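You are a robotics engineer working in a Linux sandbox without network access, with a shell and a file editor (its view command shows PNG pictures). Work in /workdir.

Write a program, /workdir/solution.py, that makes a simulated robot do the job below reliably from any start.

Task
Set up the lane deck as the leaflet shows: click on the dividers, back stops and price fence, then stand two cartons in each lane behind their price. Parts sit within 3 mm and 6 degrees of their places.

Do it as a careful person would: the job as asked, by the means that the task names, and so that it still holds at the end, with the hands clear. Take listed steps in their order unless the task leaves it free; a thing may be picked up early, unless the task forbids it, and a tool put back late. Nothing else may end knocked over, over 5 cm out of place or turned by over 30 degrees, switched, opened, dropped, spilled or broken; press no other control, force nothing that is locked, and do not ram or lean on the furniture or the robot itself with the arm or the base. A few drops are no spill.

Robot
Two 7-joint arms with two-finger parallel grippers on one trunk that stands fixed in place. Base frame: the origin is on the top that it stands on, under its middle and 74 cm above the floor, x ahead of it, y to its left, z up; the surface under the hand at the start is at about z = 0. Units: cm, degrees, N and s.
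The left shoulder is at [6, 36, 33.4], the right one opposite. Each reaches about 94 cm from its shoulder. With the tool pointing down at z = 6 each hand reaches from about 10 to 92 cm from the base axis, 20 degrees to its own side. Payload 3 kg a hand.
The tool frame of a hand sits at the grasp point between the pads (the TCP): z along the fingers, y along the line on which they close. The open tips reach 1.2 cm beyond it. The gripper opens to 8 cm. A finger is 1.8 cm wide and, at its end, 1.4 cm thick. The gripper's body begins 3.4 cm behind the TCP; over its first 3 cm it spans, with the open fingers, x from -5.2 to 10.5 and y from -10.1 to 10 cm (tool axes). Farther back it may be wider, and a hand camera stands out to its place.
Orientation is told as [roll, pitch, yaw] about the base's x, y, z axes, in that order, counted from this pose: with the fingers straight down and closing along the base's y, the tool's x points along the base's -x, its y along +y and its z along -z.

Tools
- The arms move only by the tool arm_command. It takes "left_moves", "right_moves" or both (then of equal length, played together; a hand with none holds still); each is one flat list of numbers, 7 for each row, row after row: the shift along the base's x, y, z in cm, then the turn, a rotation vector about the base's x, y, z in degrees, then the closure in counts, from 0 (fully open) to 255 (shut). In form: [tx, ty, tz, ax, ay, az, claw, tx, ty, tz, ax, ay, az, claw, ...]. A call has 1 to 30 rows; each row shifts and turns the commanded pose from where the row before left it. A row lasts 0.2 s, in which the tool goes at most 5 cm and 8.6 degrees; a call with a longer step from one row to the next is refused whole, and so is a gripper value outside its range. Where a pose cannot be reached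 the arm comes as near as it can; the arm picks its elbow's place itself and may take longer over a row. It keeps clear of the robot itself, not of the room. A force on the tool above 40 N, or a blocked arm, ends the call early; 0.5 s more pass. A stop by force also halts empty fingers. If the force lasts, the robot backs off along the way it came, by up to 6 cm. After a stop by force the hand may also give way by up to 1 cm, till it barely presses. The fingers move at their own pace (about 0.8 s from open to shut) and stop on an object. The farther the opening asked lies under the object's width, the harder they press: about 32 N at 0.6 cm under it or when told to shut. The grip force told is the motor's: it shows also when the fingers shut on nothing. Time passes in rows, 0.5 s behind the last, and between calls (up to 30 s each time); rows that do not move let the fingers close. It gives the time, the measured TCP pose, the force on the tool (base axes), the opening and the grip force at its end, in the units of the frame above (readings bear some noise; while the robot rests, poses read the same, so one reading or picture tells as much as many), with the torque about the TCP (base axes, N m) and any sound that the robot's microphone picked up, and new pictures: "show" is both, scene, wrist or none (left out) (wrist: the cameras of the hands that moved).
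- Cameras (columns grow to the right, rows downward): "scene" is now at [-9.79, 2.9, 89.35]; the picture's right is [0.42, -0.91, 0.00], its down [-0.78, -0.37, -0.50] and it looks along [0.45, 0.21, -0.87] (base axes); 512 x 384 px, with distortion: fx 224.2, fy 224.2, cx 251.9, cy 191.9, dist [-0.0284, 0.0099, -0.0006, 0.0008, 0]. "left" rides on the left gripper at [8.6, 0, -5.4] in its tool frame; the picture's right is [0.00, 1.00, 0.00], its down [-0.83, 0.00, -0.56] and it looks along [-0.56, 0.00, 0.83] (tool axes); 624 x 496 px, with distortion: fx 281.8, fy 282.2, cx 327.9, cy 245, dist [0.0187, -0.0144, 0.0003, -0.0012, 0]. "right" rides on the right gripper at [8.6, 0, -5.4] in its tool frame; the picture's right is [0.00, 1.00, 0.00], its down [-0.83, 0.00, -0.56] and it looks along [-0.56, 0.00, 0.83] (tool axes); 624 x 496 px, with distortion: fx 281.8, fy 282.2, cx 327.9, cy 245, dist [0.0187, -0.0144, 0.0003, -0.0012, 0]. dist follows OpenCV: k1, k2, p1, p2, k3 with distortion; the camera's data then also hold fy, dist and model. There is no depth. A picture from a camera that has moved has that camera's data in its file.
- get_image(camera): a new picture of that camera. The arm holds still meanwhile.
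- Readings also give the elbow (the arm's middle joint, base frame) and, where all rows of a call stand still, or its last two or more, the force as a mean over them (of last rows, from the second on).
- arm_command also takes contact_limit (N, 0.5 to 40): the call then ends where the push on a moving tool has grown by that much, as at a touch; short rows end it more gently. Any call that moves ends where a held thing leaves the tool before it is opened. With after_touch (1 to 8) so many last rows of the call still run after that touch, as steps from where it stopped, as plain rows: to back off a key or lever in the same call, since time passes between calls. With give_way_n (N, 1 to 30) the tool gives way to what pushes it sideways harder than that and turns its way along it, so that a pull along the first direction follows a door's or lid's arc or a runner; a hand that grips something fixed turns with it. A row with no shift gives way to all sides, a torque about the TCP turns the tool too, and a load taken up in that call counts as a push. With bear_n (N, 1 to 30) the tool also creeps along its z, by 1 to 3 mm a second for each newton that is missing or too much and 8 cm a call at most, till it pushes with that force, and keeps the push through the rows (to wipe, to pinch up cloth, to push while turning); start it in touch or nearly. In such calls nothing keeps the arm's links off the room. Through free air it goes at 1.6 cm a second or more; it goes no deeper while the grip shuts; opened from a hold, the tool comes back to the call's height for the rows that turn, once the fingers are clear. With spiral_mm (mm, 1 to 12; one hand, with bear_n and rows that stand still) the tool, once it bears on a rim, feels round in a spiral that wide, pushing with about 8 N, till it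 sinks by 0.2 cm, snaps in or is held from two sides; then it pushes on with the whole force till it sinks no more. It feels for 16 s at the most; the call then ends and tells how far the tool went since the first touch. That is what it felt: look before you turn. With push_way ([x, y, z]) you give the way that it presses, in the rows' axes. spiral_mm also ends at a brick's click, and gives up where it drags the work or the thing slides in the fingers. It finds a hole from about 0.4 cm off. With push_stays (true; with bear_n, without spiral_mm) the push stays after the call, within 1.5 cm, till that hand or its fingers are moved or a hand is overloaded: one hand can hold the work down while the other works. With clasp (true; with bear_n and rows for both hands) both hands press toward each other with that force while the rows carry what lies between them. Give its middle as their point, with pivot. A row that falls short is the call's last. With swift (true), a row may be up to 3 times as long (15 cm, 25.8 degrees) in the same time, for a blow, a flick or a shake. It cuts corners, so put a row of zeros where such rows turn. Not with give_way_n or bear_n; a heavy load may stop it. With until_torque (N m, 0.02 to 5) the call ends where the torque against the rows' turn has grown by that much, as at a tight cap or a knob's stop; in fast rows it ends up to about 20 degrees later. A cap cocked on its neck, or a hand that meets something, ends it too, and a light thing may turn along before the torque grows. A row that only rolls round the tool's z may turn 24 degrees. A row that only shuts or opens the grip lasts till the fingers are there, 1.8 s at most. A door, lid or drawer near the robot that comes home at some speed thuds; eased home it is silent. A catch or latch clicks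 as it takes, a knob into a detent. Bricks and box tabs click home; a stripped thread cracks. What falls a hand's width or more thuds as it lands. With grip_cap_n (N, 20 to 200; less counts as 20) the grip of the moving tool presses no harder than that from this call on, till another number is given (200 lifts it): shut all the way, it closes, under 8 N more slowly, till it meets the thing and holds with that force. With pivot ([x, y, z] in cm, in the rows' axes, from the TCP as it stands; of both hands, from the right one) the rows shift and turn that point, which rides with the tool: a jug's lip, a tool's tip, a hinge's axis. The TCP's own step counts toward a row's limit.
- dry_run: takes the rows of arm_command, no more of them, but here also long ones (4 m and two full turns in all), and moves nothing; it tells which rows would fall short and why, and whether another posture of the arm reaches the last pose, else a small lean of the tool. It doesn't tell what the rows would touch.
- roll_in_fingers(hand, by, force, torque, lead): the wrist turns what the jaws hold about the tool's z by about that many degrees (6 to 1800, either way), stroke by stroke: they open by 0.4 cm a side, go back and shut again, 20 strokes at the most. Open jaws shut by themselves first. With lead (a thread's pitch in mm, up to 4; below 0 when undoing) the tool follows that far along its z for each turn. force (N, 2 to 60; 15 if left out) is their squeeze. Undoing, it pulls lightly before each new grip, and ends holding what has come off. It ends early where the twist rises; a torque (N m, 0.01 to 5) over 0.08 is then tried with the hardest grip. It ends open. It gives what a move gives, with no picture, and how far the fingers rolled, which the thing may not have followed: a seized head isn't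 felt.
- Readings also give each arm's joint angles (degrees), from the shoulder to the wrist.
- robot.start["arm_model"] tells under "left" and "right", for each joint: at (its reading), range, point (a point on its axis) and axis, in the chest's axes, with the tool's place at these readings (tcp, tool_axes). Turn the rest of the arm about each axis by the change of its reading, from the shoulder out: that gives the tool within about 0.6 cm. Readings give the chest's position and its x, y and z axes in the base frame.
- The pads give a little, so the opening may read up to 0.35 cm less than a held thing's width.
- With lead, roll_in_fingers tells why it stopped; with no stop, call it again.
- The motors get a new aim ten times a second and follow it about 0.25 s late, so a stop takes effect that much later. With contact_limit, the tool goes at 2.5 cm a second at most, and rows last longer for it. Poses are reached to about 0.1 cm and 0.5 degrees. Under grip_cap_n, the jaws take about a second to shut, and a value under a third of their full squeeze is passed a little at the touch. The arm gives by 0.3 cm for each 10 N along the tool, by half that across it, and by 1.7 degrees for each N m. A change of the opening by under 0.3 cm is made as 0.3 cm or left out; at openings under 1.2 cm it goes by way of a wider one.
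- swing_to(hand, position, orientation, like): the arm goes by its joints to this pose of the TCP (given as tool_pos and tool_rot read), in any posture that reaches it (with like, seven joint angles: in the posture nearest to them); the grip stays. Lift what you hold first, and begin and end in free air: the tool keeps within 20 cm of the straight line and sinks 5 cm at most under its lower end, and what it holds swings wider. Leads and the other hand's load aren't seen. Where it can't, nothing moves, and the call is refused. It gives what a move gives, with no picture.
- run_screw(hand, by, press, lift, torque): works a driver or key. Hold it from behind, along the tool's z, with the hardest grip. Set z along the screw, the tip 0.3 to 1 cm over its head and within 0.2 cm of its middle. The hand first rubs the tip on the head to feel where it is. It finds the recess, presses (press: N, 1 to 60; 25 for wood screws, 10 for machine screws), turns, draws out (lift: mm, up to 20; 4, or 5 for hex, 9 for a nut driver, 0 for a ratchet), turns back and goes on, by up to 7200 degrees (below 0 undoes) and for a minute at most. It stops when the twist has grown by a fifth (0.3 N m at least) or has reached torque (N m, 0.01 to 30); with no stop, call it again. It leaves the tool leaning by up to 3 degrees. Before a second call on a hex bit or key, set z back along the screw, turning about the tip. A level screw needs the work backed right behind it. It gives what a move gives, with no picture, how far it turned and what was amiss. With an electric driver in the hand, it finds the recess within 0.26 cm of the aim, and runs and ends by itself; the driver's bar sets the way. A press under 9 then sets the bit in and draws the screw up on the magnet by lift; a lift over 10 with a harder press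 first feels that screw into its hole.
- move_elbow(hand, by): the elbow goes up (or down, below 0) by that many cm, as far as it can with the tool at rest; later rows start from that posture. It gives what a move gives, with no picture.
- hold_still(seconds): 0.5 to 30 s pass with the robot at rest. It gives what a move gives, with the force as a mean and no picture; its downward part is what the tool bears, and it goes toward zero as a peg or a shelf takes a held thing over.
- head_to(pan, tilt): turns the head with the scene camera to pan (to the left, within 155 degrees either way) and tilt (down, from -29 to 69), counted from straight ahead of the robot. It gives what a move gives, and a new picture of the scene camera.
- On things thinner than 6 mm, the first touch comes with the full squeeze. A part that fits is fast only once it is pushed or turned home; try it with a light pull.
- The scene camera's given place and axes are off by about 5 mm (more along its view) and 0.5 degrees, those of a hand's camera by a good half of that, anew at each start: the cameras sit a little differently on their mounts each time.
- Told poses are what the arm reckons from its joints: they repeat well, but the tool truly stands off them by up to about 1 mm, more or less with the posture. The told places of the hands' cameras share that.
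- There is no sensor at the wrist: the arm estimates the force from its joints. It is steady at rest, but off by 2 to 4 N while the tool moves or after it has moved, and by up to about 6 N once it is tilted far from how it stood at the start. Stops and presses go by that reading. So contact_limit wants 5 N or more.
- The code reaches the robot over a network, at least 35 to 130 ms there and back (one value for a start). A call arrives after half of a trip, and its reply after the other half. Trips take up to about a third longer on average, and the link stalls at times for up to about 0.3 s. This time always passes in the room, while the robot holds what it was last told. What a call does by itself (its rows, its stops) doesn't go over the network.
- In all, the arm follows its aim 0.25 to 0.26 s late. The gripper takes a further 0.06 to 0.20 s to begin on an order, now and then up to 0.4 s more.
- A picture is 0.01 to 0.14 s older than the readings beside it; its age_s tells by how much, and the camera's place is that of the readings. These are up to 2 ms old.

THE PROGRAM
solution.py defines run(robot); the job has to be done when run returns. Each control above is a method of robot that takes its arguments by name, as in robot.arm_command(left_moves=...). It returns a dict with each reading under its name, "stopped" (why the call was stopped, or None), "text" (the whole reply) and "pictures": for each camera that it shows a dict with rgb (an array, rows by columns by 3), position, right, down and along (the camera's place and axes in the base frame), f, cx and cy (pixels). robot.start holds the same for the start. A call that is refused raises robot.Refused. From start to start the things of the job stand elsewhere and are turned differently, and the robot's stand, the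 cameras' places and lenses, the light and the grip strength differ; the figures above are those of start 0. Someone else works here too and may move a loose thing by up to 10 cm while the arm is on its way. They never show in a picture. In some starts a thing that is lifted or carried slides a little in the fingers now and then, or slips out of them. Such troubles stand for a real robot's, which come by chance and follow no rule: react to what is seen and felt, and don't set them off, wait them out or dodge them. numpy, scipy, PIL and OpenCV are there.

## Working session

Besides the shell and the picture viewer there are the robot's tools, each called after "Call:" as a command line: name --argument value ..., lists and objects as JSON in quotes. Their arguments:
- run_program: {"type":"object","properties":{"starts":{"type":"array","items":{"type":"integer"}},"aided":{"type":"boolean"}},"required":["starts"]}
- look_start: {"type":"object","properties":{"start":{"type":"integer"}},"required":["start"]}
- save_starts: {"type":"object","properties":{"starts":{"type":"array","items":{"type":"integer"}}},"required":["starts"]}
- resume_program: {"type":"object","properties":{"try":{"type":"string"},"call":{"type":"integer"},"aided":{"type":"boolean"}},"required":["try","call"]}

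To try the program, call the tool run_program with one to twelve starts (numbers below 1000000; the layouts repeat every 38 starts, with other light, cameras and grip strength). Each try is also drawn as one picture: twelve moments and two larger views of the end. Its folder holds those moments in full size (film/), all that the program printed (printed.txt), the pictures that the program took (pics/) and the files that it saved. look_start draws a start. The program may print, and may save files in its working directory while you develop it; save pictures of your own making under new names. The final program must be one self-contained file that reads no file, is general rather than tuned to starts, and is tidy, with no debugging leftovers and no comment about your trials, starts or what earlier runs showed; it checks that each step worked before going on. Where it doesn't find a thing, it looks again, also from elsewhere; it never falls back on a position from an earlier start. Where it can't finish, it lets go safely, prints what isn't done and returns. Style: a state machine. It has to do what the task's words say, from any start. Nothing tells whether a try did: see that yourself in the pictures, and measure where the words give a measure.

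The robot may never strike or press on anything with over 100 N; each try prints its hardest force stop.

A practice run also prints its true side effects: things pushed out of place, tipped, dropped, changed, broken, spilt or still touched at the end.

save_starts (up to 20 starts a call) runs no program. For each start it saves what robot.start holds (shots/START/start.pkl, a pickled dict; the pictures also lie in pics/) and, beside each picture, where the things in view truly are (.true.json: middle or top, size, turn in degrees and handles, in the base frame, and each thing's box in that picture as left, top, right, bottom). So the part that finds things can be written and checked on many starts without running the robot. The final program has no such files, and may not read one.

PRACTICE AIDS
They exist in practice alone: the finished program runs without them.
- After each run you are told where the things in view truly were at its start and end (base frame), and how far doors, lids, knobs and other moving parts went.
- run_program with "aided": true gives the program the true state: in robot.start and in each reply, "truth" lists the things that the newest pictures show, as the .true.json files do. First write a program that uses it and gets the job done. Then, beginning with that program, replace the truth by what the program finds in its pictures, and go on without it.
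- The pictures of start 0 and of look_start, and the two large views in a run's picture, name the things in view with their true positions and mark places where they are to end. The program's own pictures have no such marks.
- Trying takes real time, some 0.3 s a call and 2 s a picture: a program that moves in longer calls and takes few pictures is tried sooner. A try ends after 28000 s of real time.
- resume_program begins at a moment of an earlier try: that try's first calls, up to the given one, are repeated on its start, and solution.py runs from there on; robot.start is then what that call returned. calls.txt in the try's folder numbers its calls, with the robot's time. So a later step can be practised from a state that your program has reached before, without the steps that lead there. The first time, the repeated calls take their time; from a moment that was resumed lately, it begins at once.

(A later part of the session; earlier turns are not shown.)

```bash
cd /workdir && cat src/a_geometry.py src/b_deck.py
```

```text
"""Sets up the lane deck: dividers, back stops and price fence, then the rear and the front cartons.

Lengths are in cm, angles in degrees and poses are 4 x 4 matrices. The deck's frame has its origin on
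the table under the middle of the studs, x from the fence to the back stops and y to the left.
"""
import itertools
import math
import re

import cv2
import numpy as np
from scipy.optimize import least_squares
from scipy.spatial import ConvexHull
from scipy.spatial.transform import Rotation


# ---------------------------------------------------------------------------------------- geometry

X, Y, Z = np.eye(3)


def pose(position=(0, 0, 0), rotation=np.eye(3)):
    result = np.eye(4)
    result[:3, :3], result[:3, 3] = rotation, position
    return result


def shift(x=0.0, y=0.0, z=0.0):
    return pose((x, y, z))


def spin(x=0.0, y=0.0, z=0.0):
    """The turn by a rotation vector."""
    return pose(rotation=Rotation.from_rotvec((x, y, z), degrees=True).as_matrix())


def nudge(step):
    """The pose given by a shift and a rotation vector."""
    return shift(*step[:3]) @ spin(*step[3:])


def step_between(first, second):
    """The shift and the rotation vector from one pose to another, in their parent's axes."""
    turn = Rotation.from_matrix(second[:3, :3] @ first[:3, :3].T).as_rotvec(degrees=True)
    return np.r_[second[:3, 3] - first[:3, 3], turn]


def apart(first, second):
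    """The distance and the angle between two poses."""
    step = step_between(first, second)
    return np.linalg.norm(step[:3]), np.linalg.norm(step[3:])


def inverse(frame):
    return np.linalg.inv(frame)


def moved(frame, points):
    return np.asarray(points, float) @ frame[:3, :3].T + frame[:3, 3]


def unit(vectors):
    return vectors / np.maximum(np.linalg.norm(vectors, axis=-1, keepdims=True), 1e-9)


def wrap(angle, middle=0.0):
    return (angle - middle + 180) % 360 - 180 + middle


def box(x0, x1, y0, y1, z0, z1):
    """A box, as the matrix that maps the cube from -1 to 1 onto it."""
    low, high = np.array([x0, y0, z0], float), np.array([x1, y1, z1], float)
    return pose((low + high) / 2, np.diag(np.abs(high - low) / 2))


CUBE = np.array(list(itertools.product((-1.0, 1.0), repeat=3)))


def clearance(bodies, obstacles, far=3.0):
    """For each body, a row of boxes, its least gap to the obstacles (boxes), by separating axes."""
    bodies = np.asarray(bodies)
    obstacles = np.broadcast_to(obstacles, (len(bodies),) + np.shape(obstacles)[-3:])
    reach = [np.abs(boxes[..., :3, :3]).sum(-1) for boxes in (bodies, obstacles)]
    offset = np.abs(bodies[:, :, None, :3, 3] - obstacles[:, None, :, :3, 3])
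    body, i, j = np.nonzero((offset - reach[0][:, :, None] - reach[1][:, None]).max(-1) < far)
    first, second = bodies[body, i, :3], obstacles[body, j, :3]
    a, b = (unit(boxes[..., :3].transpose(0, 2, 1)) for boxes in (first, second))
    axes = np.concatenate([a, b, unit(np.cross(a[:, :, None], b[:, None]).reshape(-1, 9, 3))], axis=1)
    gaps = np.abs(axes @ (first - second)[..., 3:])[..., 0]
    gaps -= np.abs(axes @ first[..., :3]).sum(-1) + np.abs(axes @ second[..., :3]).sum(-1)
    gaps[np.linalg.norm(axes, axis=-1) < 0.5] = -np.inf
    least = np.full(len(bodies), float(far))
    np.minimum.at(least, body, gaps.max(axis=1))
    return least


# ---------------------------------------------------------------------------------------- the deck

LANES = (('rose soap', 2.8, 8.5), ('air freshener', 3.2, 7.8), ('flush block', 3.6, 7.0), ('moth ball', 3.0, 7.4))
LANE_WIDTH, LANE_FRONT, LANE_PLAY = 7.7, -6.8, 0.8
LANE_Y = [LANE_WIDTH * (1.5 - lane) for lane in range(len(LANES))]
DIVIDER_Y = [LANE_WIDTH * (2 - line_number) for line_number in range(len(LANES) + 1)]
STOP_X = [LANE_FRONT + 2 * depth + LANE_PLAY + 1.3 for _, depth, _ in LANES]
FENCE_X = -7.6
DECK_TOP, STUD_HEIGHT = 1.4, 0.72
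DECK_BOX = box(-9.3, 7.4, -17.8, 17.8, 0, DECK_TOP)
STUDS = np.array([(FENCE_X, y, DECK_TOP) for y in (13, -13)]
                 + [(x, y, DECK_TOP) for y in DIVIDER_Y for x in (-5, 5)]
                 + [(x, y + side, DECK_TOP) for x, y in zip(STOP_X, LANE_Y) for side in (1.2, -1.2)])
STUD_OUTLINE = np.array([(radius * math.cos(angle), radius * math.sin(angle), height)
                         for radius, height in ((0.3, 0), (0.3, 0.42), (0.13, STUD_HEIGHT))
                         for angle in np.arange(16) * math.pi / 8])
STUD_MIDDLE = np.array([0, 0, 0.3])


# ---------------------------------------------------------------------------------------- pictures

class View:
    """A picture freed of distortion, with the pose of its camera."""

    def __init__(self, picture, mount=np.eye(4), hand=()):
        self.focal = np.array([picture['f'], picture.get('fy', picture['f'])])
        self.centre = np.array([picture['cx'], picture['cy']])
        lens = np.array([[self.focal[0], 0, self.centre[0]], [0, self.focal[1], self.centre[1]], [0, 0, 1]])
        self.size = picture['rgb'].shape[1::-1]
        maps = cv2.initUndistortRectifyMap(lens, np.array(picture.get('dist', [0.0] * 5), float), None, lens,
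                                           self.size, cv2.CV_32FC1)
        self.rgb = cv2.remap(np.uint8(picture['rgb']), *maps, cv2.INTER_CUBIC, borderMode=cv2.BORDER_REPLICATE)
        axes = Rotation.from_matrix(np.array([picture['right'], picture['down'], picture['along']]).T)
        self.told = pose(picture['position'], axes.as_matrix())
        self.frame = self.told @ mount
        self.free = np.zeros(self.size[::-1], np.float32)
        self.free[5:-5, 5:-5] = 1
        for part in hand:
            self.fill(self.free, moved(part, CUBE), 0)
        self.free = cv2.erode(self.free, np.ones((5, 5)))

    @property
    def eye(self):
        return self.frame[:3, 3]

    def project(self, points, frame=None):
        frame = self.frame if frame is None else frame
        local = (points - frame[:3, 3]) @ frame[:3, :3]
        return local[..., :2] / np.maximum(local[..., 2:], 0.2) * self.focal + self.centre

    def rays(self, pixels):
        flat = (pixels - self.centre) / self.focal
        return np.concatenate([flat, np.ones_like(flat[..., :1])], -1) @ self.frame[:3, :3].T

    def on_level(self, pixels, height):
        rays = self.rays(pixels)
        return self.eye + rays * (height - self.eye[2]) / np.minimum(rays[..., 2:], -1e-3)

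    def colours(self, pixels):
        return sample(self.classes, pixels) / np.float32(255)

    def fill(self, image, points, value):
        """Paints the outline of a convex body."""
        corners = np.clip(self.project(points), -20000, 20000)
        cv2.fillConvexPoly(image, cv2.convexHull(np.int32(np.round(corners * 16))), value, shift=4)


def sample(image, pixels):
    """The image at these pixels, interpolated, and zero outside it."""
    flat = np.float32(pixels).reshape(-1, 2)
    padded = np.resize(flat, (len(flat) // 256 + 1, 256, 2)) if len(flat) else np.zeros((1, 1, 2), np.float32)
    values = cv2.remap(image, padded, None, cv2.INTER_LINEAR)
    return values.reshape(-1, *image.shape[2:])[:len(flat)].reshape(pixels.shape[:-1] + image.shape[2:])


def grid(xs, ys, zs):
    return np.stack(np.meshgrid(xs, ys, zs, indexing='ij'), -1)


def blur(image, sigma):
    return cv2.GaussianBlur(image, (0, 0), sigma)


def blueness(view):
    return np.log((np.float32(view.rgb[..., 2]) + 12) / (np.float32(view.rgb[..., 0]) + 12))


def find_deck(view):
    """The deck's rough pose: a blue plate with the table all round it."""
    cell = 0.5
    points = grid(np.arange(-10, 85, cell), np.arange(-70, 95, cell), [DECK_TOP])[:, :, 0]
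    pixels = view.project(points)
    blue = sample(blueness(view), pixels) * sample(view.free, pixels)
    patch = grid(*[np.arange(-24, 24.1, cell)] * 2, [0])[:, :, 0]
    best, found = 0.6, None
    for yaw in range(-30, 31, 2):
        outside = (np.abs(moved(spin(z=-yaw), patch)) - np.diag(DECK_BOX)[:3]).max(-1, where=[True, True, False], initial=-9)
        plate, table = outside < 0, (outside > 0) & (outside < 3)
        match = cv2.matchTemplate(blue, np.float32(plate), cv2.TM_CCOEFF_NORMED, mask=np.float32(plate | table))
        match[~np.isfinite(match) | (match > 1)] = 0
        at = np.unravel_index(match.argmax(), match.shape)
        if match[at] > best:
            middle = points[at[0] + len(patch) // 2, at[1] + len(patch) // 2]
            best, found = match[at], shift(*middle[:2]) @ spin(z=yaw) @ shift(*-DECK_BOX[:2, 3])
    return found


def align_deck(view, deck):
    """The deck's pose near a rough one at which its studs fall on the pale spots, or None."""
    cell = 0.1
    pixels = view.project(moved(deck, grid(np.arange(-16, 16, cell), np.arange(-24, 24, cell), [DECK_TOP + 0.3])[:, :, 0]))
    blue = sample(blueness(view), pixels)
    spots = np.clip(blur(blue, 7) - blur(blue, 2), -0.05, 0.1) * sample(view.free, pixels)
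    moves = grid(np.arange(-35, 36), np.arange(-35, 36), [0]).reshape(-1, 3)[:, :2]
    best, found = 0.025, None
    for yaw in np.arange(-7, 7.1, 0.5):
        cells = np.int32(np.round((moved(spin(z=yaw), STUDS)[:, :2] + (16, 24)) / cell))[None] + moves[:, None]
        match = spots[cells[..., 0], cells[..., 1]].mean(1)
        if match.max() > best:
            best, found = match.max(), deck @ shift(*moves[match.argmax()] * cell) @ spin(z=yaw)
    return found


def find_studs(view, deck, studs, reach):
    """Those of the studs that show within so many cm of where they are expected, and their pixels."""
    pale = np.float32(view.rgb[..., 0]) - view.rgb[..., 2]
    found, pixels = [], []
    for stud in studs:
        middle = moved(deck, stud + STUD_MIDDLE)
        expected, outline = view.project(middle), view.project(moved(deck, stud + STUD_OUTLINE))
        half = int(np.abs(outline - expected).max()) + 4
        search = int(reach * view.focal[0] / np.linalg.norm(middle - view.eye)) + 2
        corner = np.int32(np.round(expected)) - half
        (left, top), (right, bottom) = corner - search, corner + 2 * half + search + 1
        if min(left, top) < 0 or right > view.size[0] or bottom > view.size[1] or not view.free[top:bottom, left:right].all():
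            continue
        fine = np.zeros((8 * half + 4,) * 2, np.float32)
        cv2.fillConvexPoly(fine, cv2.convexHull(np.int32(np.round(((outline - corner) * 4 + 1.5) * 16))), 1, shift=4)
        template = blur(cv2.resize(fine, None, fx=0.25, fy=0.25, interpolation=cv2.INTER_AREA), 1)
        match = cv2.matchTemplate(pale[top:bottom, left:right], template, cv2.TM_CCOEFF_NORMED)
        row, column = np.unravel_index(match.argmax(), match.shape)
        if match.max() > 0.7 and 0 < min(row, column) and max(row, column) < 2 * search:
            peak = [(a - c) / (a - 2 * b + c) / 2 for a, b, c in (match[row, column - 1:column + 2], match[row - 1:row + 2, column])]
            found.append(stud + STUD_MIDDLE)
            pixels.append(expected + (column - search, row - search) + peak)
    return np.reshape(found, (-1, 3)), np.reshape(pixels, (-1, 2))


def calibrate(views, deck):
    """From each hand's views of the studs: the deck's pose, and how each camera sits off its told pose."""
    sightings = []
    for hand, own_views in enumerate(views):
        for view in own_views:
            near = align_deck(view, deck)
            studs, pixels = find_studs(view, near, STUDS, 0.3) if near is not None else ((), ())
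            if len(studs) >= 8:
                sightings.append((hand, view, studs, pixels))
    if any(sum(seen[0] == hand for seen in sightings) < 3 for hand in range(len(views))):
        return None

    def unpack(values):
        steps = values[3:].reshape(-1, 6)
        return deck @ shift(*values[:2]) @ spin(z=values[2]), steps[:len(views)], steps[len(views):]

    def errors(values):
        placed, mounts, slack = unpack(values)
        misses = [view.project(moved(placed, studs), view.told @ nudge(mounts[hand] + own)) - pixels
                  for (hand, view, studs, pixels), own in zip(sightings, slack)]
        return np.concatenate([part.ravel() for part in (*misses, slack * np.repeat([8, 5], 3), mounts * 0.6)])

    fit = least_squares(errors, np.zeros(3 + 6 * (len(views) + len(sightings))), loss='soft_l1', f_scale=0.4)
    placed, mounts, _ = unpack(fit.x)
    return (placed, [nudge(mount) for mount in mounts]) if np.median(np.abs(fit.fun)) < 0.5 else None
```

```bash
cd /workdir && cat src/c_shapes.py && sed -n 1,280p src/c_sight.py
```

```text
# ---------------------------------------------------------------------------------------- the parts

def prism(outline, half_width):
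    """The corners of a body with this outline in x and z."""
    return np.array([(x, y, z) for x, z in outline for y in (-half_width, half_width)], float)


def block(x0, x1, half_width, top):
    return prism([(x0, 0), (x1, 0), (x1, top), (x0, top)], half_width)


class Shape:
    """A body made of convex pieces, with points spread over its faces and along its edges."""

    def __init__(self, *pieces):
        self.pieces, self.corners = pieces, np.concatenate(pieces)
        self.boxes = np.array([box(*np.c_[piece.min(0), piece.max(0)].ravel()) for piece in pieces])
        self.middle = (self.corners.min(0) + self.corners.max(0)) / 2
        self.radius = np.linalg.norm(self.corners - self.middle, axis=1).max()
        self.planes = [np.unique(ConvexHull(piece).equations.round(6), axis=0) for piece in pieces]
        edges, faces = [], []
        for piece, planes in zip(pieces, self.planes):
            on_plane = np.abs(planes[:, :3] @ piece.T + planes[:, 3:]) < 1e-4
            for a, b in itertools.combinations(range(len(planes)), 2):
                ends = piece[on_plane[a] & on_plane[b]]
                if len(ends) == 2 and planes[a, :3] @ planes[b, :3] < 0.8:
                    count = min(math.ceil(np.linalg.norm(ends[1] - ends[0]) / 0.3), 50)
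                    edges += [(point, unit(ends[1] - ends[0]), planes[a, :3], planes[b, :3])
                              for point in np.linspace(*ends, 2 * count + 1)[1::2]]
            for plane, corners in zip(planes, on_plane):
                faces += [(point, plane[:3]) for point in self.spread(piece[corners], plane[:3])]
        edges, faces = np.array(edges), np.array(faces)
        covered = [self.depth(edges[:, 0] + 0.02 * (edges[:, 2 + side] - edges[:, 3 - side] * lean)) > 0
                   for side in (0, 1) for lean in (-1, 1)]
        self.edges = edges[~(covered[0] | covered[1] | covered[3])]
        self.faces = faces[self.depth(faces[:, 0] + 0.02 * faces[:, 1]) < 0]

    @staticmethod
    def spread(corners, normal, pitch=0.55):
        across = unit(np.cross(normal, np.eye(3)[np.abs(normal).argmin()]))
        axes = np.array([across, np.cross(normal, across)])
        flat = (corners - corners[0]) @ axes.T
        steps = [np.linspace(low, high, 2 * max(1, round((high - low) / pitch)) + 1)[1::2]
                 for low, high in zip(flat.min(0), flat.max(0))]
        points = grid(*steps, [0]).reshape(-1, 3)[:, :2]
        sides = ConvexHull(flat).equations
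        return corners[0] + points[(points @ sides[:, :2].T + sides[:, 2]).max(1) < 0] @ axes

    def depth(self, points):
        """How far inside the body the points lie; below zero outside it."""
        return np.max([-(points @ planes[:, :3].T + planes[:, 3]).max(-1) for planes in self.planes], axis=0)

    def hit(self, frame, eye, rays):
        """At what multiple of each ray from the eye the body in this pose is met (inf: never)."""
        eye, rays = (eye - frame[:3, 3]) @ frame[:3, :3], rays @ frame[:3, :3]
        nearest = np.full(rays.shape[:-1], np.inf)
        for planes in self.planes:
            slope = rays @ planes[:, :3].T + 1e-12
            cross = -(planes[:, :3] @ eye + planes[:, 3]) / slope
            enter, leave = np.where(slope < 0, cross, 0).max(-1), np.where(slope > 0, cross, np.inf).min(-1)
            nearest = np.where(enter < leave, np.minimum(nearest, enter), nearest)
        return nearest


def rounded_blade(half_length, top, radius):
    arc = [(half_length - radius + radius * math.cos(angle), top - radius + radius * math.sin(angle))
           for angle in np.radians([0, 30, 60, 90])]
    return [(side * x, z) for x, z in [(half_length, FOOT), *arc] for side in (1, -1)]


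FOOT, CARTON_WIDTH = 0.85, 5.5
DIVIDER_SHAPE = Shape(block(-6.2, 6.2, 0.8, FOOT), prism(rounded_blade(6.0, 4.0, 0.8), 0.15))
STOP_SHAPE = Shape(block(-1.3, -0.9, 2.1, 5.6), block(-0.9, 1.3, 2.1, FOOT),
                   prism([(-0.9, FOOT), (1.1, FOOT), (-0.9, 3.5)], 0.175))
STOP_SHAPE.boxes[2] = shift(0.1, 0, 2.175) @ spin(y=-37) @ box(-0.5, 0, -0.175, 0.175, -1.66, 1.66)
FENCE_SHAPE = Shape(block(-0.8, -0.5, 16.3, 3.4), block(-0.5, 0.8, 16.3, FOOT))
CARTON_SHAPES = [Shape(block(-depth / 2, depth / 2, CARTON_WIDTH / 2, height)) for _, depth, height in LANES]


# ---------------------------------------------------------------------------------------- seeing the parts

RED, PURPLE, TEAL, ORANGE, PALE, DARK, YELLOW, GROUND, DECK_BLUE = range(9)
# How each colour shows beside the table's: its share, and the means, spreads and correlations of its three tones.
PAINTS = [
    (RED, 0.42, (-0.77, -0.748, -0.429), (0.32, 0.448, 0.245), (0.69, 0.62, 0.94)),
    (RED, 0.18, (-0.27, -0.617, -0.587), (0.33, 0.391, 0.278), (0.89, 0.85, 0.98)),
    (PURPLE, 0.36, (-0.46, 0.346, -0.423), (0.42, 0.106, 0.174), (-0.10, 0.58, -0.78)),
    (PURPLE, 0.14, (-0.66, 0.543, -0.724), (0.35, 0.099, 0.174), (0.08, -0.25, -0.78)),
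    (PURPLE, 0.11, (-0.38, 0.121, -0.102), (0.24, 0.058, 0.075), (0.11, -0.12, -0.59)),
    (TEAL, 0.43, (-0.77, 0.733, 0.257), (0.35, 0.400, 0.159), (-0.38, -0.43, 0.96)),
    (TEAL, 0.17, (-0.18, 1.120, 0.363), (0.25, 0.444, 0.200), (-0.77, -0.78, 0.98)),
    (ORANGE, 0.41, (-0.63, -1.389, 0.116), (0.34, 0.388, 0.126), (0.40, 0.25, -0.69)),
    (ORANGE, 0.19, (-0.19, -0.246, -0.052), (0.44, 0.278, 0.035), (0.11, -0.63, -0.21)),
    (PALE, 1.41, (-0.02, 0.169, -0.029), (0.20, 0.037, 0.013), (0.03, -0.40, -0.42)),
    (PALE, 0.09, (-0.57, 0.176, -0.014), (0.30, 0.080, 0.020), (-0.24, -0.36, -0.08)),
    (PALE, 1.00, (0.00, 0.207, -0.034), (0.23, 0.025, 0.012), (-0.25, -0.52, -0.19)),
    (PALE, 0.30, (-0.53, 0.238, -0.014), (0.23, 0.045, 0.016), (-0.28, -0.41, -0.02)),
    (DARK, 0.58, (-1.67, 0.061, 0.010), (0.38, 0.066, 0.024), (-0.23, 0.03, -0.45)),
    (DARK, 0.29, (-1.31, 0.261, -0.030), (0.38, 0.057, 0.020), (0.03, -0.10, -0.38)),
    (DARK, 0.13, (-2.13, 0.175, -0.008), (0.39, 0.120, 0.048), (0.22, -0.06, -0.18)),
    (YELLOW, 0.40, (-0.39, -1.442, 0.746), (0.29, 0.592, 0.291), (0.55, -0.54, -0.98)),
    (GROUND, 2.79, (0.02, 0.013, -0.007), (0.16, 0.025, 0.012), (0.42, -0.39, -0.50)),
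    (GROUND, 0.18, (-0.54, -0.052, 0.018), (0.26, 0.041, 0.019), (0.35, -0.50, -0.46)),
    (GROUND, 0.03, (-0.96, -0.065, 0.011), (0.43, 0.097, 0.025), (0.33, -0.44, -0.19)),
    (DECK_BLUE, 1.25, (-0.38, 0.455, -0.015), (0.16, 0.083, 0.021), (-0.74, -0.69, 0.78)),
    (DECK_BLUE, 0.90, (-0.88, 0.558, -0.010), (0.26, 0.068, 0.019), (-0.07, -0.15, 0.38)),
    (DECK_BLUE, 0.20, (0.00, 0.300, -0.040), (0.22, 0.050, 0.018), (-0.85, -0.60, 0.50)),
    (DECK_BLUE, 0.25, (-1.20, 0.340, 0.008), (0.30, 0.186, 0.028), (0.28, -0.19, -0.59))]
ON_TABLE = np.array([1.0, 1.0, 0.002, 0.02, 0.02, 10.0])
ANYHOW = np.array([1.0, 1.0, 1.0, 15.0, 15.0, 15.0])
# The stages of a fit: how far from an edge its match may lie, and whether plain edges count, not only colour classes.
COARSE, FINE = ((0.6, False), (0.4, False), (0.25, False)), ((0.15, True), (0.1, True), (0.1, True))


def ramp(values, none, full):
    return np.clip((values - none) / (full - none), 0, 1)


def table_colour(views, deck):
    """The colour that the table has for one camera, taken round the deck."""
    points = moved(deck, grid(np.r_[-16:-10, 9:18], np.arange(-20, 20), [0]).reshape(-1, 3))
    return np.median(np.concatenate([sample(view.rgb, pixels)[sample(view.free, pixels) > 0.9]
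                                     for view in views for pixels in [view.project(points)]]), axis=0)


def tones(image):
    """Lightness, blue against red, and green against both."""
    red, green, blue = cv2.split(np.log(image))
    return cv2.merge([np.log(image.mean(-1)), blue - red, green - (red + blue) / 2])


def classify(view, table, deck):
    """Gives the view its maps of the tones, relative to the table, and of the colour classes."""
    relative = np.float32(view.rgb / table)
    view.tones, smooth = tones(blur(relative, 0.6) + 0.15), tones(blur(relative, 0.8) + 0.04)
    odds = np.zeros((9, *view.free.shape), np.float32)
    for colour, share, mean, spread, (a, b, c) in PAINTS:
        whiten = inverse(np.linalg.cholesky(np.array([[1, a, b], [a, 1, c], [b, c, 1]]) * np.outer(spread, spread)))
        distance = cv2.transform(cv2.transform(smooth, np.c_[whiten, -whiten @ mean]) ** 2, np.ones((1, 3)))
        odds[colour] += share * np.linalg.det(whiten) * np.exp(-np.minimum(distance, 80) / 2)
    on_deck = np.zeros_like(view.free)
    view.fill(on_deck, moved(deck @ DECK_BOX, CUBE), 1)
    odds[GROUND] = odds[GROUND] * (1 - 0.95 * cv2.erode(on_deck, np.ones((7, 7))))
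    odds[GROUND] += odds[DECK_BLUE] * (0.05 + 0.95 * cv2.dilate(on_deck, np.ones((7, 7))))
    classes = odds[:DECK_BLUE] / (odds[:DECK_BLUE].sum(0) + 0.003) * ramp(np.float32(view.rgb.max(-1)), 254, 248)
    # Print on a carton counts as the colour round it. Blur widens strong colours by a pixel, and narrows dark ones.
    classes[:PALE] = [cv2.erode(cv2.dilate(blur(one, 0.7), np.ones((5, 5))), np.ones((7, 7))) for one in classes[:PALE]]
    classes[PALE:] *= 1 - classes[:PALE].max(0)
    dark = cv2.dilate(classes[DARK], np.ones((3, 3))) * (1 - classes[:PALE].max(0))
    classes[PALE:] *= np.minimum(1, (1 - dark) / (1.001 - classes[DARK]))
    classes[DARK] = dark
    view.classes = cv2.merge(list(np.uint8(255 * classes.clip(0, 1))))


class Kind:
    """What parts of one sort look like and how they may lie."""

    def __init__(self, name, shape, colour, tips, reversible, count):
        self.name, self.shape, self.colour, self.reversible, self.count = name, shape, colour, reversible, count
        self.rests = [self.resting(spin(*tip)) for tip in [(0, 0, 0), *tips]]
        self.paint = np.full(len(shape.faces), colour)
        self.rounding = 0.055 if colour < PALE else 0.03 if colour == DARK else 0.0
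        self.own = np.float32(np.arange(8) == colour)
        if colour < PALE:
            self.own[PALE] = 0.6
        if colour == YELLOW:
            self.own[:PALE] = 0.6
            _, y, z = shape.faces[:, 0].T
            for lane, middle in enumerate(LANE_Y):
                self.paint[(shape.faces[:, 1, 0] < -0.9) & (np.abs(y - middle) < 3.3) & (np.abs(z - 1.7) < 1.2)] = lane
        self.shows = np.float32(self.own > 0)

    def resting(self, tip):
        """The pose, with this turn, in which the part lies on the level 0 with its middle over the origin."""
        return shift(*-moved(tip, self.shape.middle)[:2], -moved(tip, self.shape.corners)[:, 2].min()) @ tip

    def twins(self, frame):
        """The poses that look and serve the same as this one."""
        return [frame, frame @ spin(z=180)] if self.reversible else [frame]

    def laid_down(self, frame):
        """The pose at rest on the table that is nearest to this one."""
        rests = [twin for rest in self.rests for twin in self.twins(rest)]
        rest = max(rests, key=lambda rest: rest[2, :3] @ frame[2, :3])
        turn = frame[:3, :3] @ rest[:3, :3].T
        yaw = math.degrees(math.atan2(turn[1, 0] - turn[0, 1], turn[0, 0] + turn[1, 1]))
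        return shift(*moved(frame, self.shape.middle)[:2]) @ spin(z=yaw) @ rest


DIVIDER = Kind('divider', DIVIDER_SHAPE, PALE, [(102, 0, 0)], True, 5)
STOP = Kind('back stop', STOP_SHAPE, DARK, [(0, -90, 0), (90, 0, 0), (-90, 0, 0), (0, 115, 0)], False, 4)
FENCE = Kind('price fence', FENCE_SHAPE, YELLOW, [(0, -90, 0), (0, 117, 0)], False, 1)
CARTONS = [Kind(f'{name} carton', shape, lane, [(0, 90, 0), (90, 0, 0), (180, 0, 0)], True, 2)
           for lane, ((name, _, _), shape) in enumerate(zip(LANES, CARTON_SHAPES))]
KINDS = [*CARTONS, STOP, FENCE, DIVIDER]
LEAFLET = Kind('leaflet', Shape(prism([(0, 0), (19.3, 0), (9.65, 26.5)], 21)), PALE, [], False, 1)
LEAFLET.shape.boxes = np.array([spin(y=20) @ box(-0.35, 9, -21.6, 21.6, -3, 28.8), box(9, 20, -21.6, 21.6, 0, 27)])
LEAFLET.shows[:] = 1
DECK = Kind('deck', Shape(moved(DECK_BOX, CUBE)), GROUND, [], False, 1)
ARM_FOOT = Kind("arm's foot", Shape(block(-16, 8.3, 9, 14)), PALE, [], False, 2)
ARM_FOOT.shape.boxes = np.array([box(-15.5, 4.5, -9.5, 9.5, 0, 4), box(-15, 7.2, -5.5, 5.5, 0, 14),
                                 box(-15, 5, -7.5, 7.5, 0, 14), box(-6, 6, -6, 6, 0, 70)])
HEAD_POLE = Kind("head's pole", Shape(block(-6, 6, 6, 2), block(-3.5, 3.5, 3.5, 85)), DARK, [], False, 1)


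class Thing:
    """One part, with its pose and, once it has been put there, its place."""

    def __init__(self, kind, frame):
        self.kind, self.frame, self.place, self.sure = kind, frame, None, True

    @property
    def middle(self):
        return moved(self.frame, self.kind.shape.middle)

    @property
    def boxes(self):
        return self.frame @ self.kind.shape.boxes

    @property
    def lowest(self):
        return moved(self.frame, self.kind.shape.corners)[:, 2].min()

    @property
    def upright(self):
        return self.frame[2, 2] > 0.9995

    @property
    def in_lane(self):
        return self.kind in CARTONS and self.upright and abs(self.lowest - DECK_TOP) < 0.3

    def is_at(self, frame, distance, angle):
        return any(np.less(apart(twin, frame), (distance, angle)).all() for twin in self.kind.twins(self.frame))

    def overlaps(self, others, share=0.04):
        """Whether more than this share of the thing would lie inside one of the others."""
        inner = moved(self.frame, self.kind.shape.faces[:, 0] - 0.12 * self.kind.shape.faces[:, 1])
        return any((other.kind.shape.depth(moved(inverse(other.frame), inner)) > 0.25 * (other.kind is DECK)).mean() > share
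                   for other in others if np.linalg.norm(self.middle - other.middle) < self.kind.shape.radius + other.kind.shape.radius)


def in_sight(view, points, things):
    """Which of the points the view shows, hidden by neither the hand nor the things."""
    seen = sample(view.free, view.project(points)) > 0.9
    rays = points - view.eye
    for thing in things:
        offset = thing.middle - view.eye
        near = seen & (np.linalg.norm(np.cross(unit(rays), offset), axis=1) < thing.kind.shape.radius)
        if near.any():
            seen[near] = thing.kind.shape.hit(thing.frame, view.eye, rays[near]) > 0.998
    return seen


def visible_edges(thing, view, others):
    """Points on the thing's edges that the view shows, the normals there, and which border on another colour."""
    edges = thing.kind.shape.edges @ thing.frame[:3, :3].T
    edges[:, 0] += thing.frame[:3, 3]
    facing = ((view.eye - edges[:, :1]) * edges[:, 2:]).sum(-1) > 0
    keep = facing.any(1)
    keep[keep] = in_sight(view, edges[keep, 0], [thing, *others])
    points, along, first, second = edges[keep].transpose(1, 0, 2)
    pixels = view.project(points)
    normals = unit(view.project(points + 0.05 * along) - pixels)[:, ::-1] * (1, -1)
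    normals *= np.where(((view.project(points + 0.05 * (first + second)) - pixels) * normals).sum(1) < 0, -1, 1)[:, None]
    outline = np.isinf(thing.kind.shape.hit(thing.frame, view.eye, view.rays(pixels + 1.2 * normals))) & ~facing[keep].all(1)
    alike = [other for other in others if other.kind.colour == thing.kind.colour]
    outline[outline] = in_sight(view, view.eye + 200 * view.rays(pixels + 4 * normals)[outline], alike)
    return points - thing.kind.rounding * (first + second), normals, outline


def match_edges(thing, view, others, reach, fine):
    """Looks across each edge for the change of colour class or, if fine, of colour."""
    points, normals, outline = visible_edges(thing, view, others)
    if not fine:
        points, normals = points[outline], normals[outline]
    pixels = view.project(points)
    span = max(2.0, reach * view.focal[0] / np.linalg.norm(thing.middle - view.eye))
    offsets = np.arange(-math.ceil(span) - 2, math.ceil(span) + 2.1, 0.5)
    across = pixels[:, None] + offsets[:, None] * normals[:, None]
    if fine:
        sideways = 1.2 * normals[:, None, ::-1] * (1, -1)
        tones = sum(sample(view.tones, across + side * sideways) for side in (-1, 0, 1)) / 3
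        change = np.linalg.norm(tones[:, 2:] - tones[:, :-2], axis=-1) / 0.05
    else:
        own = view.colours(across) @ thing.kind.own
        change = (own[:, :-2] - own[:, 2:]) / 0.2
    change *= sample(view.free, across[:, 1:-1]) > 0.9
    before, peak, after = change[:, :-2], change[:, 1:-1], change[:, 2:]
    offsets = offsets[2:-2]
    liked = np.sqrt(np.maximum(peak, 0)) * ((peak > before) & (peak >= after)) * np.exp(-(offsets / span) ** 2)
    at = np.arange(len(points)), liked.argmax(1)
    exact = offsets[at[1]] + 0.25 * (after - before)[at] / np.maximum((2 * peak - before - after)[at], 1e-6)
    weights = ramp(peak[at], 0.3, 1.5) * (liked[at] > 0)
    return points, normals, np.clip(exact, -span - 1, span + 1), weights, span


def align(things, views, others, spread, basis, stages):
    """The move that brings the things' edges onto those in the views; spread is its freedom in the basis' axes."""
    step, offset = np.zeros(6), np.eye(4)
    for reach, fine in stages if views else ():
        fitted, rows = [Thing(thing.kind, offset @ thing.frame) for thing in things], []
        for view, thing in itertools.product(views, fitted):
            rest = others + [other for other in fitted if other is not thing]
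            points, normals, misses, weights, span = match_edges(thing, view, rest, reach, fine)
            local = moved(inverse(basis), points)
            slopes = [((view.project(moved(basis @ nudge(small), local)) - view.project(points)) * normals).sum(1) * 100
                      for small in np.eye(6) / 100]
            rows.append((np.transpose(slopes), misses, weights, np.full(len(misses), 0.6 if fine else span / 3)))
        slopes, misses, weights, scales = map(np.concatenate, zip(*rows))
        change = np.zeros(6)
        for loosened in (3, 2, 1, 1):
            trust = weights / (1 + ((misses - slopes @ change) / scales / loosened) ** 2) / (3 * scales) ** 2
            change = np.linalg.solve(slopes.T * trust @ slopes + np.diag(spread ** -2),
                                     slopes.T * trust @ misses - step / spread ** 2)
        step += change
        offset = basis @ nudge(step) @ inverse(basis)
    return offset


def refine(thing, views, others, spread=ON_TABLE, basis=None, stages=COARSE + FINE):
    """The thing moved so that its edges fall on those in the views."""
    basis = shift(*thing.middle) if basis is None else basis
    return Thing(thing.kind, align([thing], views, others, spread, basis, stages) @ thing.frame)


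def agreement(thing, views, others):
    """How well the views bear the thing out (1 at best), and how much of it they show (1: a whole view)."""
    kind, total, shown = thing.kind, 0.0, 0.0
    points, normals = moved(thing.frame, kind.shape.faces[:, 0]), kind.shape.faces[:, 1] @ thing.frame[:3, :3].T
    for view in views:
        area = (unit(view.eye - points) * normals).sum(1)
        seen = area > 0
        seen[seen] = in_sight(view, points[seen], [thing, *others])
        if seen.sum() < 10:
            continue
        classes = view.colours(view.project(points[seen]))
        colour = classes[np.arange(len(classes)), kind.paint[seen]] + classes[:, PALE] * (0.6 if kind.colour != PALE and kind.colour != DARK else 0)
        inside = np.average(np.minimum(colour, 1) - classes[:, GROUND], weights=area[seen])
        rim, outward, outline = visible_edges(thing, view, others)
        pixels, outward = view.project(rim[outline]), 2 * outward[outline]
        drop = (view.colours(pixels - outward) - view.colours(pixels + outward)) @ kind.own
        share = area[seen].sum() / area[area > 0].sum()
        total += share * (inside + (ramp(drop, 0.1, 0.5).mean() if len(drop) else 0)) / 2
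        shown += share
    return total / max(shown, 1e-6), shown


def edges_met(thing, views, others):
    """The share of the thing's edges that lie on edges in the views."""
    matches = [match_edges(thing, view, others, 0, True) for view in views]
    return np.concatenate([[0], *(weights * np.exp(-offsets ** 2) for _, _, offsets, weights, _ in matches)]).mean()


def likeness(thing, views, others):
    """How well the colours and the edges in the views suit the thing (2 at best)."""
    return agreement(thing, views, others)[0] + edges_met(thing, views, others)
```

```bash
cd /workdir && sed -n 281,560p src/c_sight.py
```

```text
def best_views(thing, views, count=5):
    """The nearest views that have the thing in them."""
    corners = moved(thing.frame, thing.kind.shape.corners)
    worth = [sample(view.free, view.project(corners)).mean() ** 2 / np.linalg.norm(view.eye - thing.middle) for view in views]
    return [views[at] for at in np.argsort(worth)[::-1][:count] if worth[at] > 0]


def relocate(thing, views, others):
    """The thing where the views bear it out best, at or a little beside its pose, and how well they do."""
    best, worth = thing, -np.inf
    for aside, ahead in ((0, 0), (0, 1.2), (0, -1.2), (1.2, 0), (-1.2, 0), (0, 2.4), (0, -2.4), (2.4, 0), (-2.4, 0)):
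        way = unit(thing.frame[:3, np.abs(thing.frame[2, :3]).argmin()] * (1, 1, 0))
        seen = refine(Thing(thing.kind, shift(*ahead * way + aside * np.cross(Z, way)) @ thing.frame), views, others)
        score = agreement(seen, views, others)[0]
        score -= 0.4 * seen.overlaps([other for other in others if other.kind is thing.kind], 0.2)
        if score > worth + 0.04:
            best, worth = seen, score
        if worth > 0.88:
            break
    return best, worth


def along_lane(thing, views, others):
    """The carton where the views show it, at or a little before or behind its pose, or None."""
    fits = [refine(Thing(thing.kind, thing.frame @ shift(ahead)), views, others, stages=COARSE[1:] + FINE) for ahead in (0, 0.45, -0.45)]
    scores = [agreement(fit, views, others)[0] + 0.3 * edges_met(fit, views, others) for fit in fits]
    return fits[np.argmax(scores)] if max(scores) > 0.5 else None


def render(view, things):
    """For each pixel, the depth at which it meets one of the things, and the colours that it may then have."""
    depth, expected = np.full(view.free.shape, 999, np.float32), np.zeros((*view.free.shape, 8), np.float32)
    for thing in things:
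        outline = np.zeros_like(depth)
        view.fill(outline, moved(thing.frame, thing.kind.shape.corners), 1)
        rows, columns = np.nonzero(outline)
        hits = thing.kind.shape.hit(thing.frame, view.eye, view.rays(np.c_[columns, rows]))
        nearer = hits < depth[rows, columns]
        depth[rows[nearer], columns[nearer]], expected[rows[nearer], columns[nearer]] = hits[nearer], thing.kind.shows
    expected[..., GROUND] = 1
    return cv2.erode(depth, np.ones((3, 3))), cv2.dilate(expected, np.ones((5, 5)))


class Volume:
    """For each cell over a piece of the table, the colours that the views give it: new ones, and those of what is behind."""

    CELL, HEIGHT = 0.4, 12

    def __init__(self, views, deck, low, high, known):
        self.frame = deck @ shift(*low, self.CELL / 2)
        counts = np.int32(np.r_[np.subtract(high, low), self.HEIGHT] / self.CELL)
        self.new, self.behind = np.zeros((2, *counts, 8), np.uint16)
        for view in views:
            depth, expected = render(view, known)
            maps = [np.uint8(view.classes * view.free[..., None] * share) for share in (1 - expected, expected)]
            for layer in range(counts[2]):
                cells = moved(self.frame, grid(*map(np.arange, counts[:2]), [layer])[:, :, 0] * self.CELL)
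                pixels = view.project(cells)
                pixels[(cells - view.eye) @ view.frame[:3, 2] > sample(depth, pixels)] = -9
                for total, colours in zip((self.new, self.behind), maps):
                    total[:, :, layer] += sample(colours, pixels)

    def filled(self, kind, colours):
        """How well each cell fits a part of the kind: 1 where all views give it these colours, down to -2."""
        against = np.einsum('...c,c', self.behind, 1 - kind.shows, dtype=np.float32)
        return (np.einsum('...c,c', self.new, colours, dtype=np.float32) - 2 * against) / (self.new.sum(-1, np.float32) + against + 128)


class Search:
    """Finds the parts of one kind, beyond the known things, in a volume."""

    def __init__(self, kind, volume, views, known):
        self.kind, self.volume, self.views, self.known = kind, volume, views, known
        self.cells = np.argwhere(volume.filled(kind, np.float32(np.arange(8) == kind.colour)) > 0.2)
        self.pad = math.ceil((kind.shape.radius + 1) / volume.CELL) + 4
        self.fill = np.pad(volume.filled(kind, kind.own), ((self.pad,) * 2, (self.pad,) * 2, (1, 12)))
        self.fill[..., 0] = -1
        self.strides = np.array(self.fill.strides) // self.fill.itemsize
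        faces = kind.shape.faces[np.linspace(0, len(kind.shape.faces) - 1, 70).astype(int)]
        self.probes = np.array([faces[:, 0] + depth * faces[:, 1] for depth in (-0.12, 0.9)]).reshape(-1, 3)

    def indices(self, frames):
        """Where in the flattened volume the probes fall, for poses in the volume's frame."""
        cells = np.round((self.probes @ frames[..., :3, :3].swapaxes(-1, -2) + frames[..., None, :3, 3]) / self.volume.CELL)
        return np.clip(np.int32(cells) + (self.pad, self.pad, 1), 0, np.subtract(self.fill.shape, 1)) @ self.strides

    def score(self, indices):
        """How well a pose fills cells of the part's colour and leaves those round it free."""
        inner, outer = np.split(self.fill.ravel()[indices], 2, axis=-1)
        return inner.mean(-1) - 0.8 * np.maximum(outer, 0).mean(-1)

    def rest_poses(self, level):
        """The best poses at rest on a level, as (score, pose in the volume's frame)."""
        columns = np.zeros(self.volume.new.shape[:2], np.uint8)
        columns[tuple(self.cells[:, :2].T)] = 1
        columns, found = np.argwhere(cv2.dilate(columns, np.ones((7, 7)))), []
        for rest in self.kind.rests[:3 if self.kind in CARTONS else None]:
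            half_turn = self.kind in CARTONS or self.kind.reversible and rest[2, 2] > 0.5
            for yaw in np.arange(0, 180 if half_turn else 360, min(10, 28 / self.kind.shape.radius)):
                frame = shift(z=level - self.volume.CELL / 2) @ spin(z=yaw) @ rest
                scores = self.score((columns @ self.strides[:2])[:, None] + self.indices(frame))
                for _ in range(self.kind.count + 1):
                    at = scores.argmax()
                    found.append((scores[at], shift(*columns[at] * self.volume.CELL) @ frame))
                    scores[np.abs(columns - columns[at]).max(1) < 5] = -9
        return sorted(found, key=lambda guess: -guess[0])

    def drop_clouds(self):
        """Empties the tall columns of cells that only look pale because the room behind them is."""
        clouds = cv2.dilate(self.fill[..., -19:-12].min(-1), np.ones((7, 7))) > 0.4
        kept = ~clouds[tuple(self.cells[:, :2].T + self.pad)]
        if self.kind.colour == PALE and kept.any():
            self.fill[clouds], self.cells = np.minimum(self.fill[clouds], 0), self.cells[kept]

    def tumbled_poses(self):
        """The best poses at any tilt, reached by small steps from level and from random ones."""
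        random, shape = np.random.default_rng(0), self.kind.shape
        frames = np.tile(np.eye(4), (6000, 1, 1))
        frames[:, :3, :3] = Rotation.from_quat(random.normal(size=(len(frames), 4))).as_matrix()
        frames[:, :3, 3] = random.choice(self.cells, len(frames)) * self.volume.CELL - frames[:, :3, :3] @ shape.middle
        frames = np.array([*frames[np.argsort(-self.score(self.indices(frames)))[:120]],
                           *(frame for level in (0, 1.4, 3, 5.4) for _, frame in self.rest_poses(level)[:20])])
        squares = shape.faces[:, 0].var(0)
        for stride in np.geomspace(1, 0.15, 14):
            steps = np.tile(np.eye(4), (len(frames), 20, 1, 1))
            turns = random.normal(size=(len(frames) * 19, 3)) * 0.6 * stride / np.sqrt(squares.sum() - squares)
            steps[:, 1:, :3, :3] = Rotation.from_rotvec(turns).as_matrix().reshape(-1, 19, 3, 3)
            steps[:, 1:, :3, 3] = random.normal(size=(len(frames), 19, 3)) * 0.6 * stride
            tried = (frames @ shift(*shape.middle))[:, None] @ steps @ shift(*-shape.middle)
            scores = self.score(self.indices(tried))
            frames = tried[np.arange(len(frames)), scores.argmax(1)]
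        return sorted(zip(scores.max(1), frames), key=lambda guess: -guess[0])

    def fits(self, poses, count, spread):
        """So many different ones of the poses fitted to the views, as (agreement, thing)."""
        guesses = []
        for score, frame in poses:
            guess = Thing(self.kind, self.volume.frame @ frame)
            if score < 0.05 or len(guesses) == count:
                break
            if not any(guess.is_at(frame, 1.5, 25) for other in guesses for frame in (other.frame, upended(other).frame)) \
                    and not guess.overlaps(self.known, 0.2):
                guesses.append(guess)
        return [self.fit(guess, spread) for guess in guesses]

    def fit(self, guess, spread):
        """The guess fitted to the views, and its score; pale and dark parts need edges, as the room has their colours too."""
        near = best_views(guess, self.views)
        guess = refine(guess, near, self.known, spread)
        score, shown = agreement(guess, near, self.known)
        if self.kind.colour in (PALE, DARK) and score > 0.4:
            score *= ramp(edges_met(guess, near, self.known), 0.12, 0.42)
        return score * min(1.0, shown / 0.6), guess

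    def best(self, fits, wanted, least):
        """The best of the fits that leave room for each other."""
        found = []
        for score, guess in sorted(fits, key=lambda fit: -fit[0]):
            if len(found) < wanted and score > least and not guess.overlaps(self.known + found):
                guess.sure = score > 0.7
                found.append(guess)
        for thing in found:
            thing.frame = right_way_up(thing, self.views, self.known + [other for other in found if other is not thing]).frame
        return found

    def find(self, wanted, likely=()):
        """Up to so many parts: in likely poses, at rest on the table or, failing that, anyhow."""
        if not len(self.cells):
            return []
        level = self.fits(self.rest_poses(0), 4 * wanted + 6, ON_TABLE)
        level += [self.fit(Thing(self.kind, frame), ON_TABLE) for frame in likely]
        sure = self.best(level, wanted, 0.8)
        if len(sure) == wanted:
            return sure
        tilted = [self.fit(guess, ANYHOW) for score, guess in level if score > 0.4]
        self.drop_clouds()
        tilted += self.fits(self.tumbled_poses(), 4 * wanted + 10, ANYHOW)
        propped = []
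        for score, guess in tilted:
            laid = self.kind.laid_down(guess.frame)
            if guess.is_at(laid, 0.4, 8) and not any(other.is_at(laid, 0.4, 4) for _, other in level):
                level.append(self.fit(Thing(self.kind, laid), ON_TABLE))
            if guess.lowest > -0.35 and not guess.is_at(laid, 0.3, 4):
                propped.append((score - (0.06 if self.supported(guess) else 0.35), guess))
        return self.best(level + propped, wanted, 0.45)

    def supported(self, thing):
        bearers = [other.boxes for other in self.known if other.kind not in (ARM_FOOT, HEAD_POLE)]
        return thing.lowest < 0.3 or clearance([thing.boxes], np.concatenate(bearers))[0] < 0.3


def upended(thing):
    """A carton with its ends exchanged; any other part as it is."""
    middle = shift(*thing.kind.shape.middle)
    return Thing(thing.kind, thing.frame @ middle @ spin(x=180) @ inverse(middle)) if thing.kind in CARTONS else thing


def right_way_up(thing, views, others):
    """The thing, or the same upended if the bar codes, which lie low on a carton's narrow sides, say so."""
    if thing.kind not in CARTONS:
        return thing
    thing = max(thing, upended(thing), key=lambda one: one.frame[2, 2])
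    votes = 0.0
    for view, side in itertools.product(views, (1, -1)):
        patches = grid((-0.8, 0, 0.8), [side * (CARTON_WIDTH / 2 + 0.01)], np.array((0.3, 0.5, 1.5, 1.7)) * thing.kind.shape.middle[2])
        points = moved(thing.frame, patches.reshape(-1, 3))
        facing = side * unit(view.eye - points.mean(0)) @ thing.frame[:3, 1]
        if facing > 0.25 and in_sight(view, points, others).all():
            chroma = np.linalg.norm(sample(view.tones, view.project(points))[:, 1:] - (0.08, 0), axis=1).reshape(3, 2, 2).mean((0, 2))
            votes += facing * (chroma[1] - chroma[0]) / chroma.sum()
    return upended(thing) if votes < -0.3 * thing.frame[2, 2] else thing


def find_leaflet(views, deck):
    """The pose of the middle of the leaflet's front foot: a pale strip with bare table before and beside it."""
    cell = 0.5
    points = grid(np.arange(10, 42, cell), np.arange(-46, 46, cell), [0])[:, :, 0]
    ground = [sample(view.classes[..., GROUND] * view.free / 255, view.project(moved(deck, points))) for view in views]
    covered = 1 - np.sort(ground, axis=0)[-2]
    patch = grid(np.arange(-9, 9.1, cell), np.arange(-26, 26.1, cell), [0])[:, :, 0]
    best, found = 0.5, None
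    for yaw in range(-20, 21):
        x, y, _ = moved(spin(z=-yaw), patch).transpose(2, 0, 1)
        strip, around = (x > 0) & (np.abs(y) < 21), (np.abs(x) < 2.5) & (np.abs(y) < 23.5)
        weights = (strip & around) / (strip & around).sum() - (~strip & around) / (~strip & around).sum()
        match = cv2.matchTemplate(covered, np.float32(weights), cv2.TM_CCORR)
        at = np.unravel_index(match.argmax(), match.shape)
        if match[at] > best:
            best, found = match[at], deck @ shift(*points[at[0] + len(x) // 2, at[1] + x.shape[1] // 2]) @ spin(z=yaw)
    return found


def find_clutter(views, deck, things):
    """Boxes over what stands to the right of the parts: the room through which no view shows the table."""
    xs, ys = np.arange(-28, 40, 4), np.arange(-46, -70, -1)
    points = moved(deck, grid(np.arange(-30, 38), ys, [7])[:, :, 0])
    ground, seen = np.zeros((2,) + points.shape[:2], bool)
    for view in views:
        shown = in_sight(view, points.reshape(-1, 3), things).reshape(seen.shape)
        ground |= shown & (view.colours(view.project(points))[..., GROUND] > 0.6)
        seen |= shown
    filled = cv2.erode(np.uint8(seen & ~ground), np.ones((2, 2))).reshape(len(xs), 4, -1).any(1)
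    filled[:, -1] = True
    return [deck @ box(x - 2, x + 2, -130, ys[row.argmax()] + 1, 0, 28 if x > 12 else 20) for x, row in zip(xs, filled)]


def deck_offset(view, fixed, others):
    """The small move that brings the deck and the parts clicked on it to where this view shows them."""
    spread = np.array([0.15, 0.15, 0.05, 0.1, 0.1, 0.2])
    return align(fixed, [view], others, spread, shift(*view.eye), ((0.25, True), *FINE))


def in_hand(thing, views, others, tool, tool_at_lift):
    """The held thing where the views show it, or None: it may have sunk between the pads, and swung if it hangs to a side."""
    downs = [unit(tool[:3, :3] @ (-one[2, :3] * (1, 0, 1) + 0.01 * Z)) for one in (tool_at_lift, tool)]
    basis = pose(tool[:3, 3], np.array([np.cross(tool[:3, 1], downs[1]), tool[:3, 1], downs[1]]).T)
    lever = max(abs(np.cross(thing.middle - tool[:3, 3], down) @ tool[:3, 1]) for down in downs)

    def guess(slide, swing=0):
        return Thing(thing.kind, shift(*slide) @ basis @ spin(y=swing) @ inverse(basis) @ thing.frame)

    def fitted(start, sink, swing, stages):
        seen = refine(start, views, others, np.array([0.15, 0.1, sink, 0.2, swing, 0.3]), basis, stages)
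        distance, angle = apart(inverse(thing.frame) @ basis, inverse(seen.frame) @ basis)
        shown = min(1, agreement(seen, views, others)[1] / 0.25)
        return shown * likeness(seen, views, others) - 0.12 * min(1, distance / 0.6) - 0.15 * min(1, angle / 8), seen

    slides = [sunk * down for down in downs[int(downs[0] @ downs[1] > 0.95):] for sunk in (0.4, 0.8, 1.2, 1.6)]
    fits = [fitted(guess(slide), 0.1 if slide.any() else 0.03, 0.2, stages)
            for slide in [0 * Z, *slides] for stages in (FINE, COARSE + FINE)]
    if lever > 0.7:
        swung = [guess(slide, side * swing) for slide in [0 * Z, *slides] for side in (1, -1)
                 for swing in (3, 6, 10, 15, 21, 28, 36, 45, 55, 66, 78, 90)]
        swung.sort(key=lambda one: -agreement(one, views, others)[0])
        fits += [fitted(one, 0.2, 4, COARSE + FINE) for one in swung[:10]]
    worth, seen = max(fits, key=lambda fit: fit[0])
    return seen if worth > 1.05 else None
```

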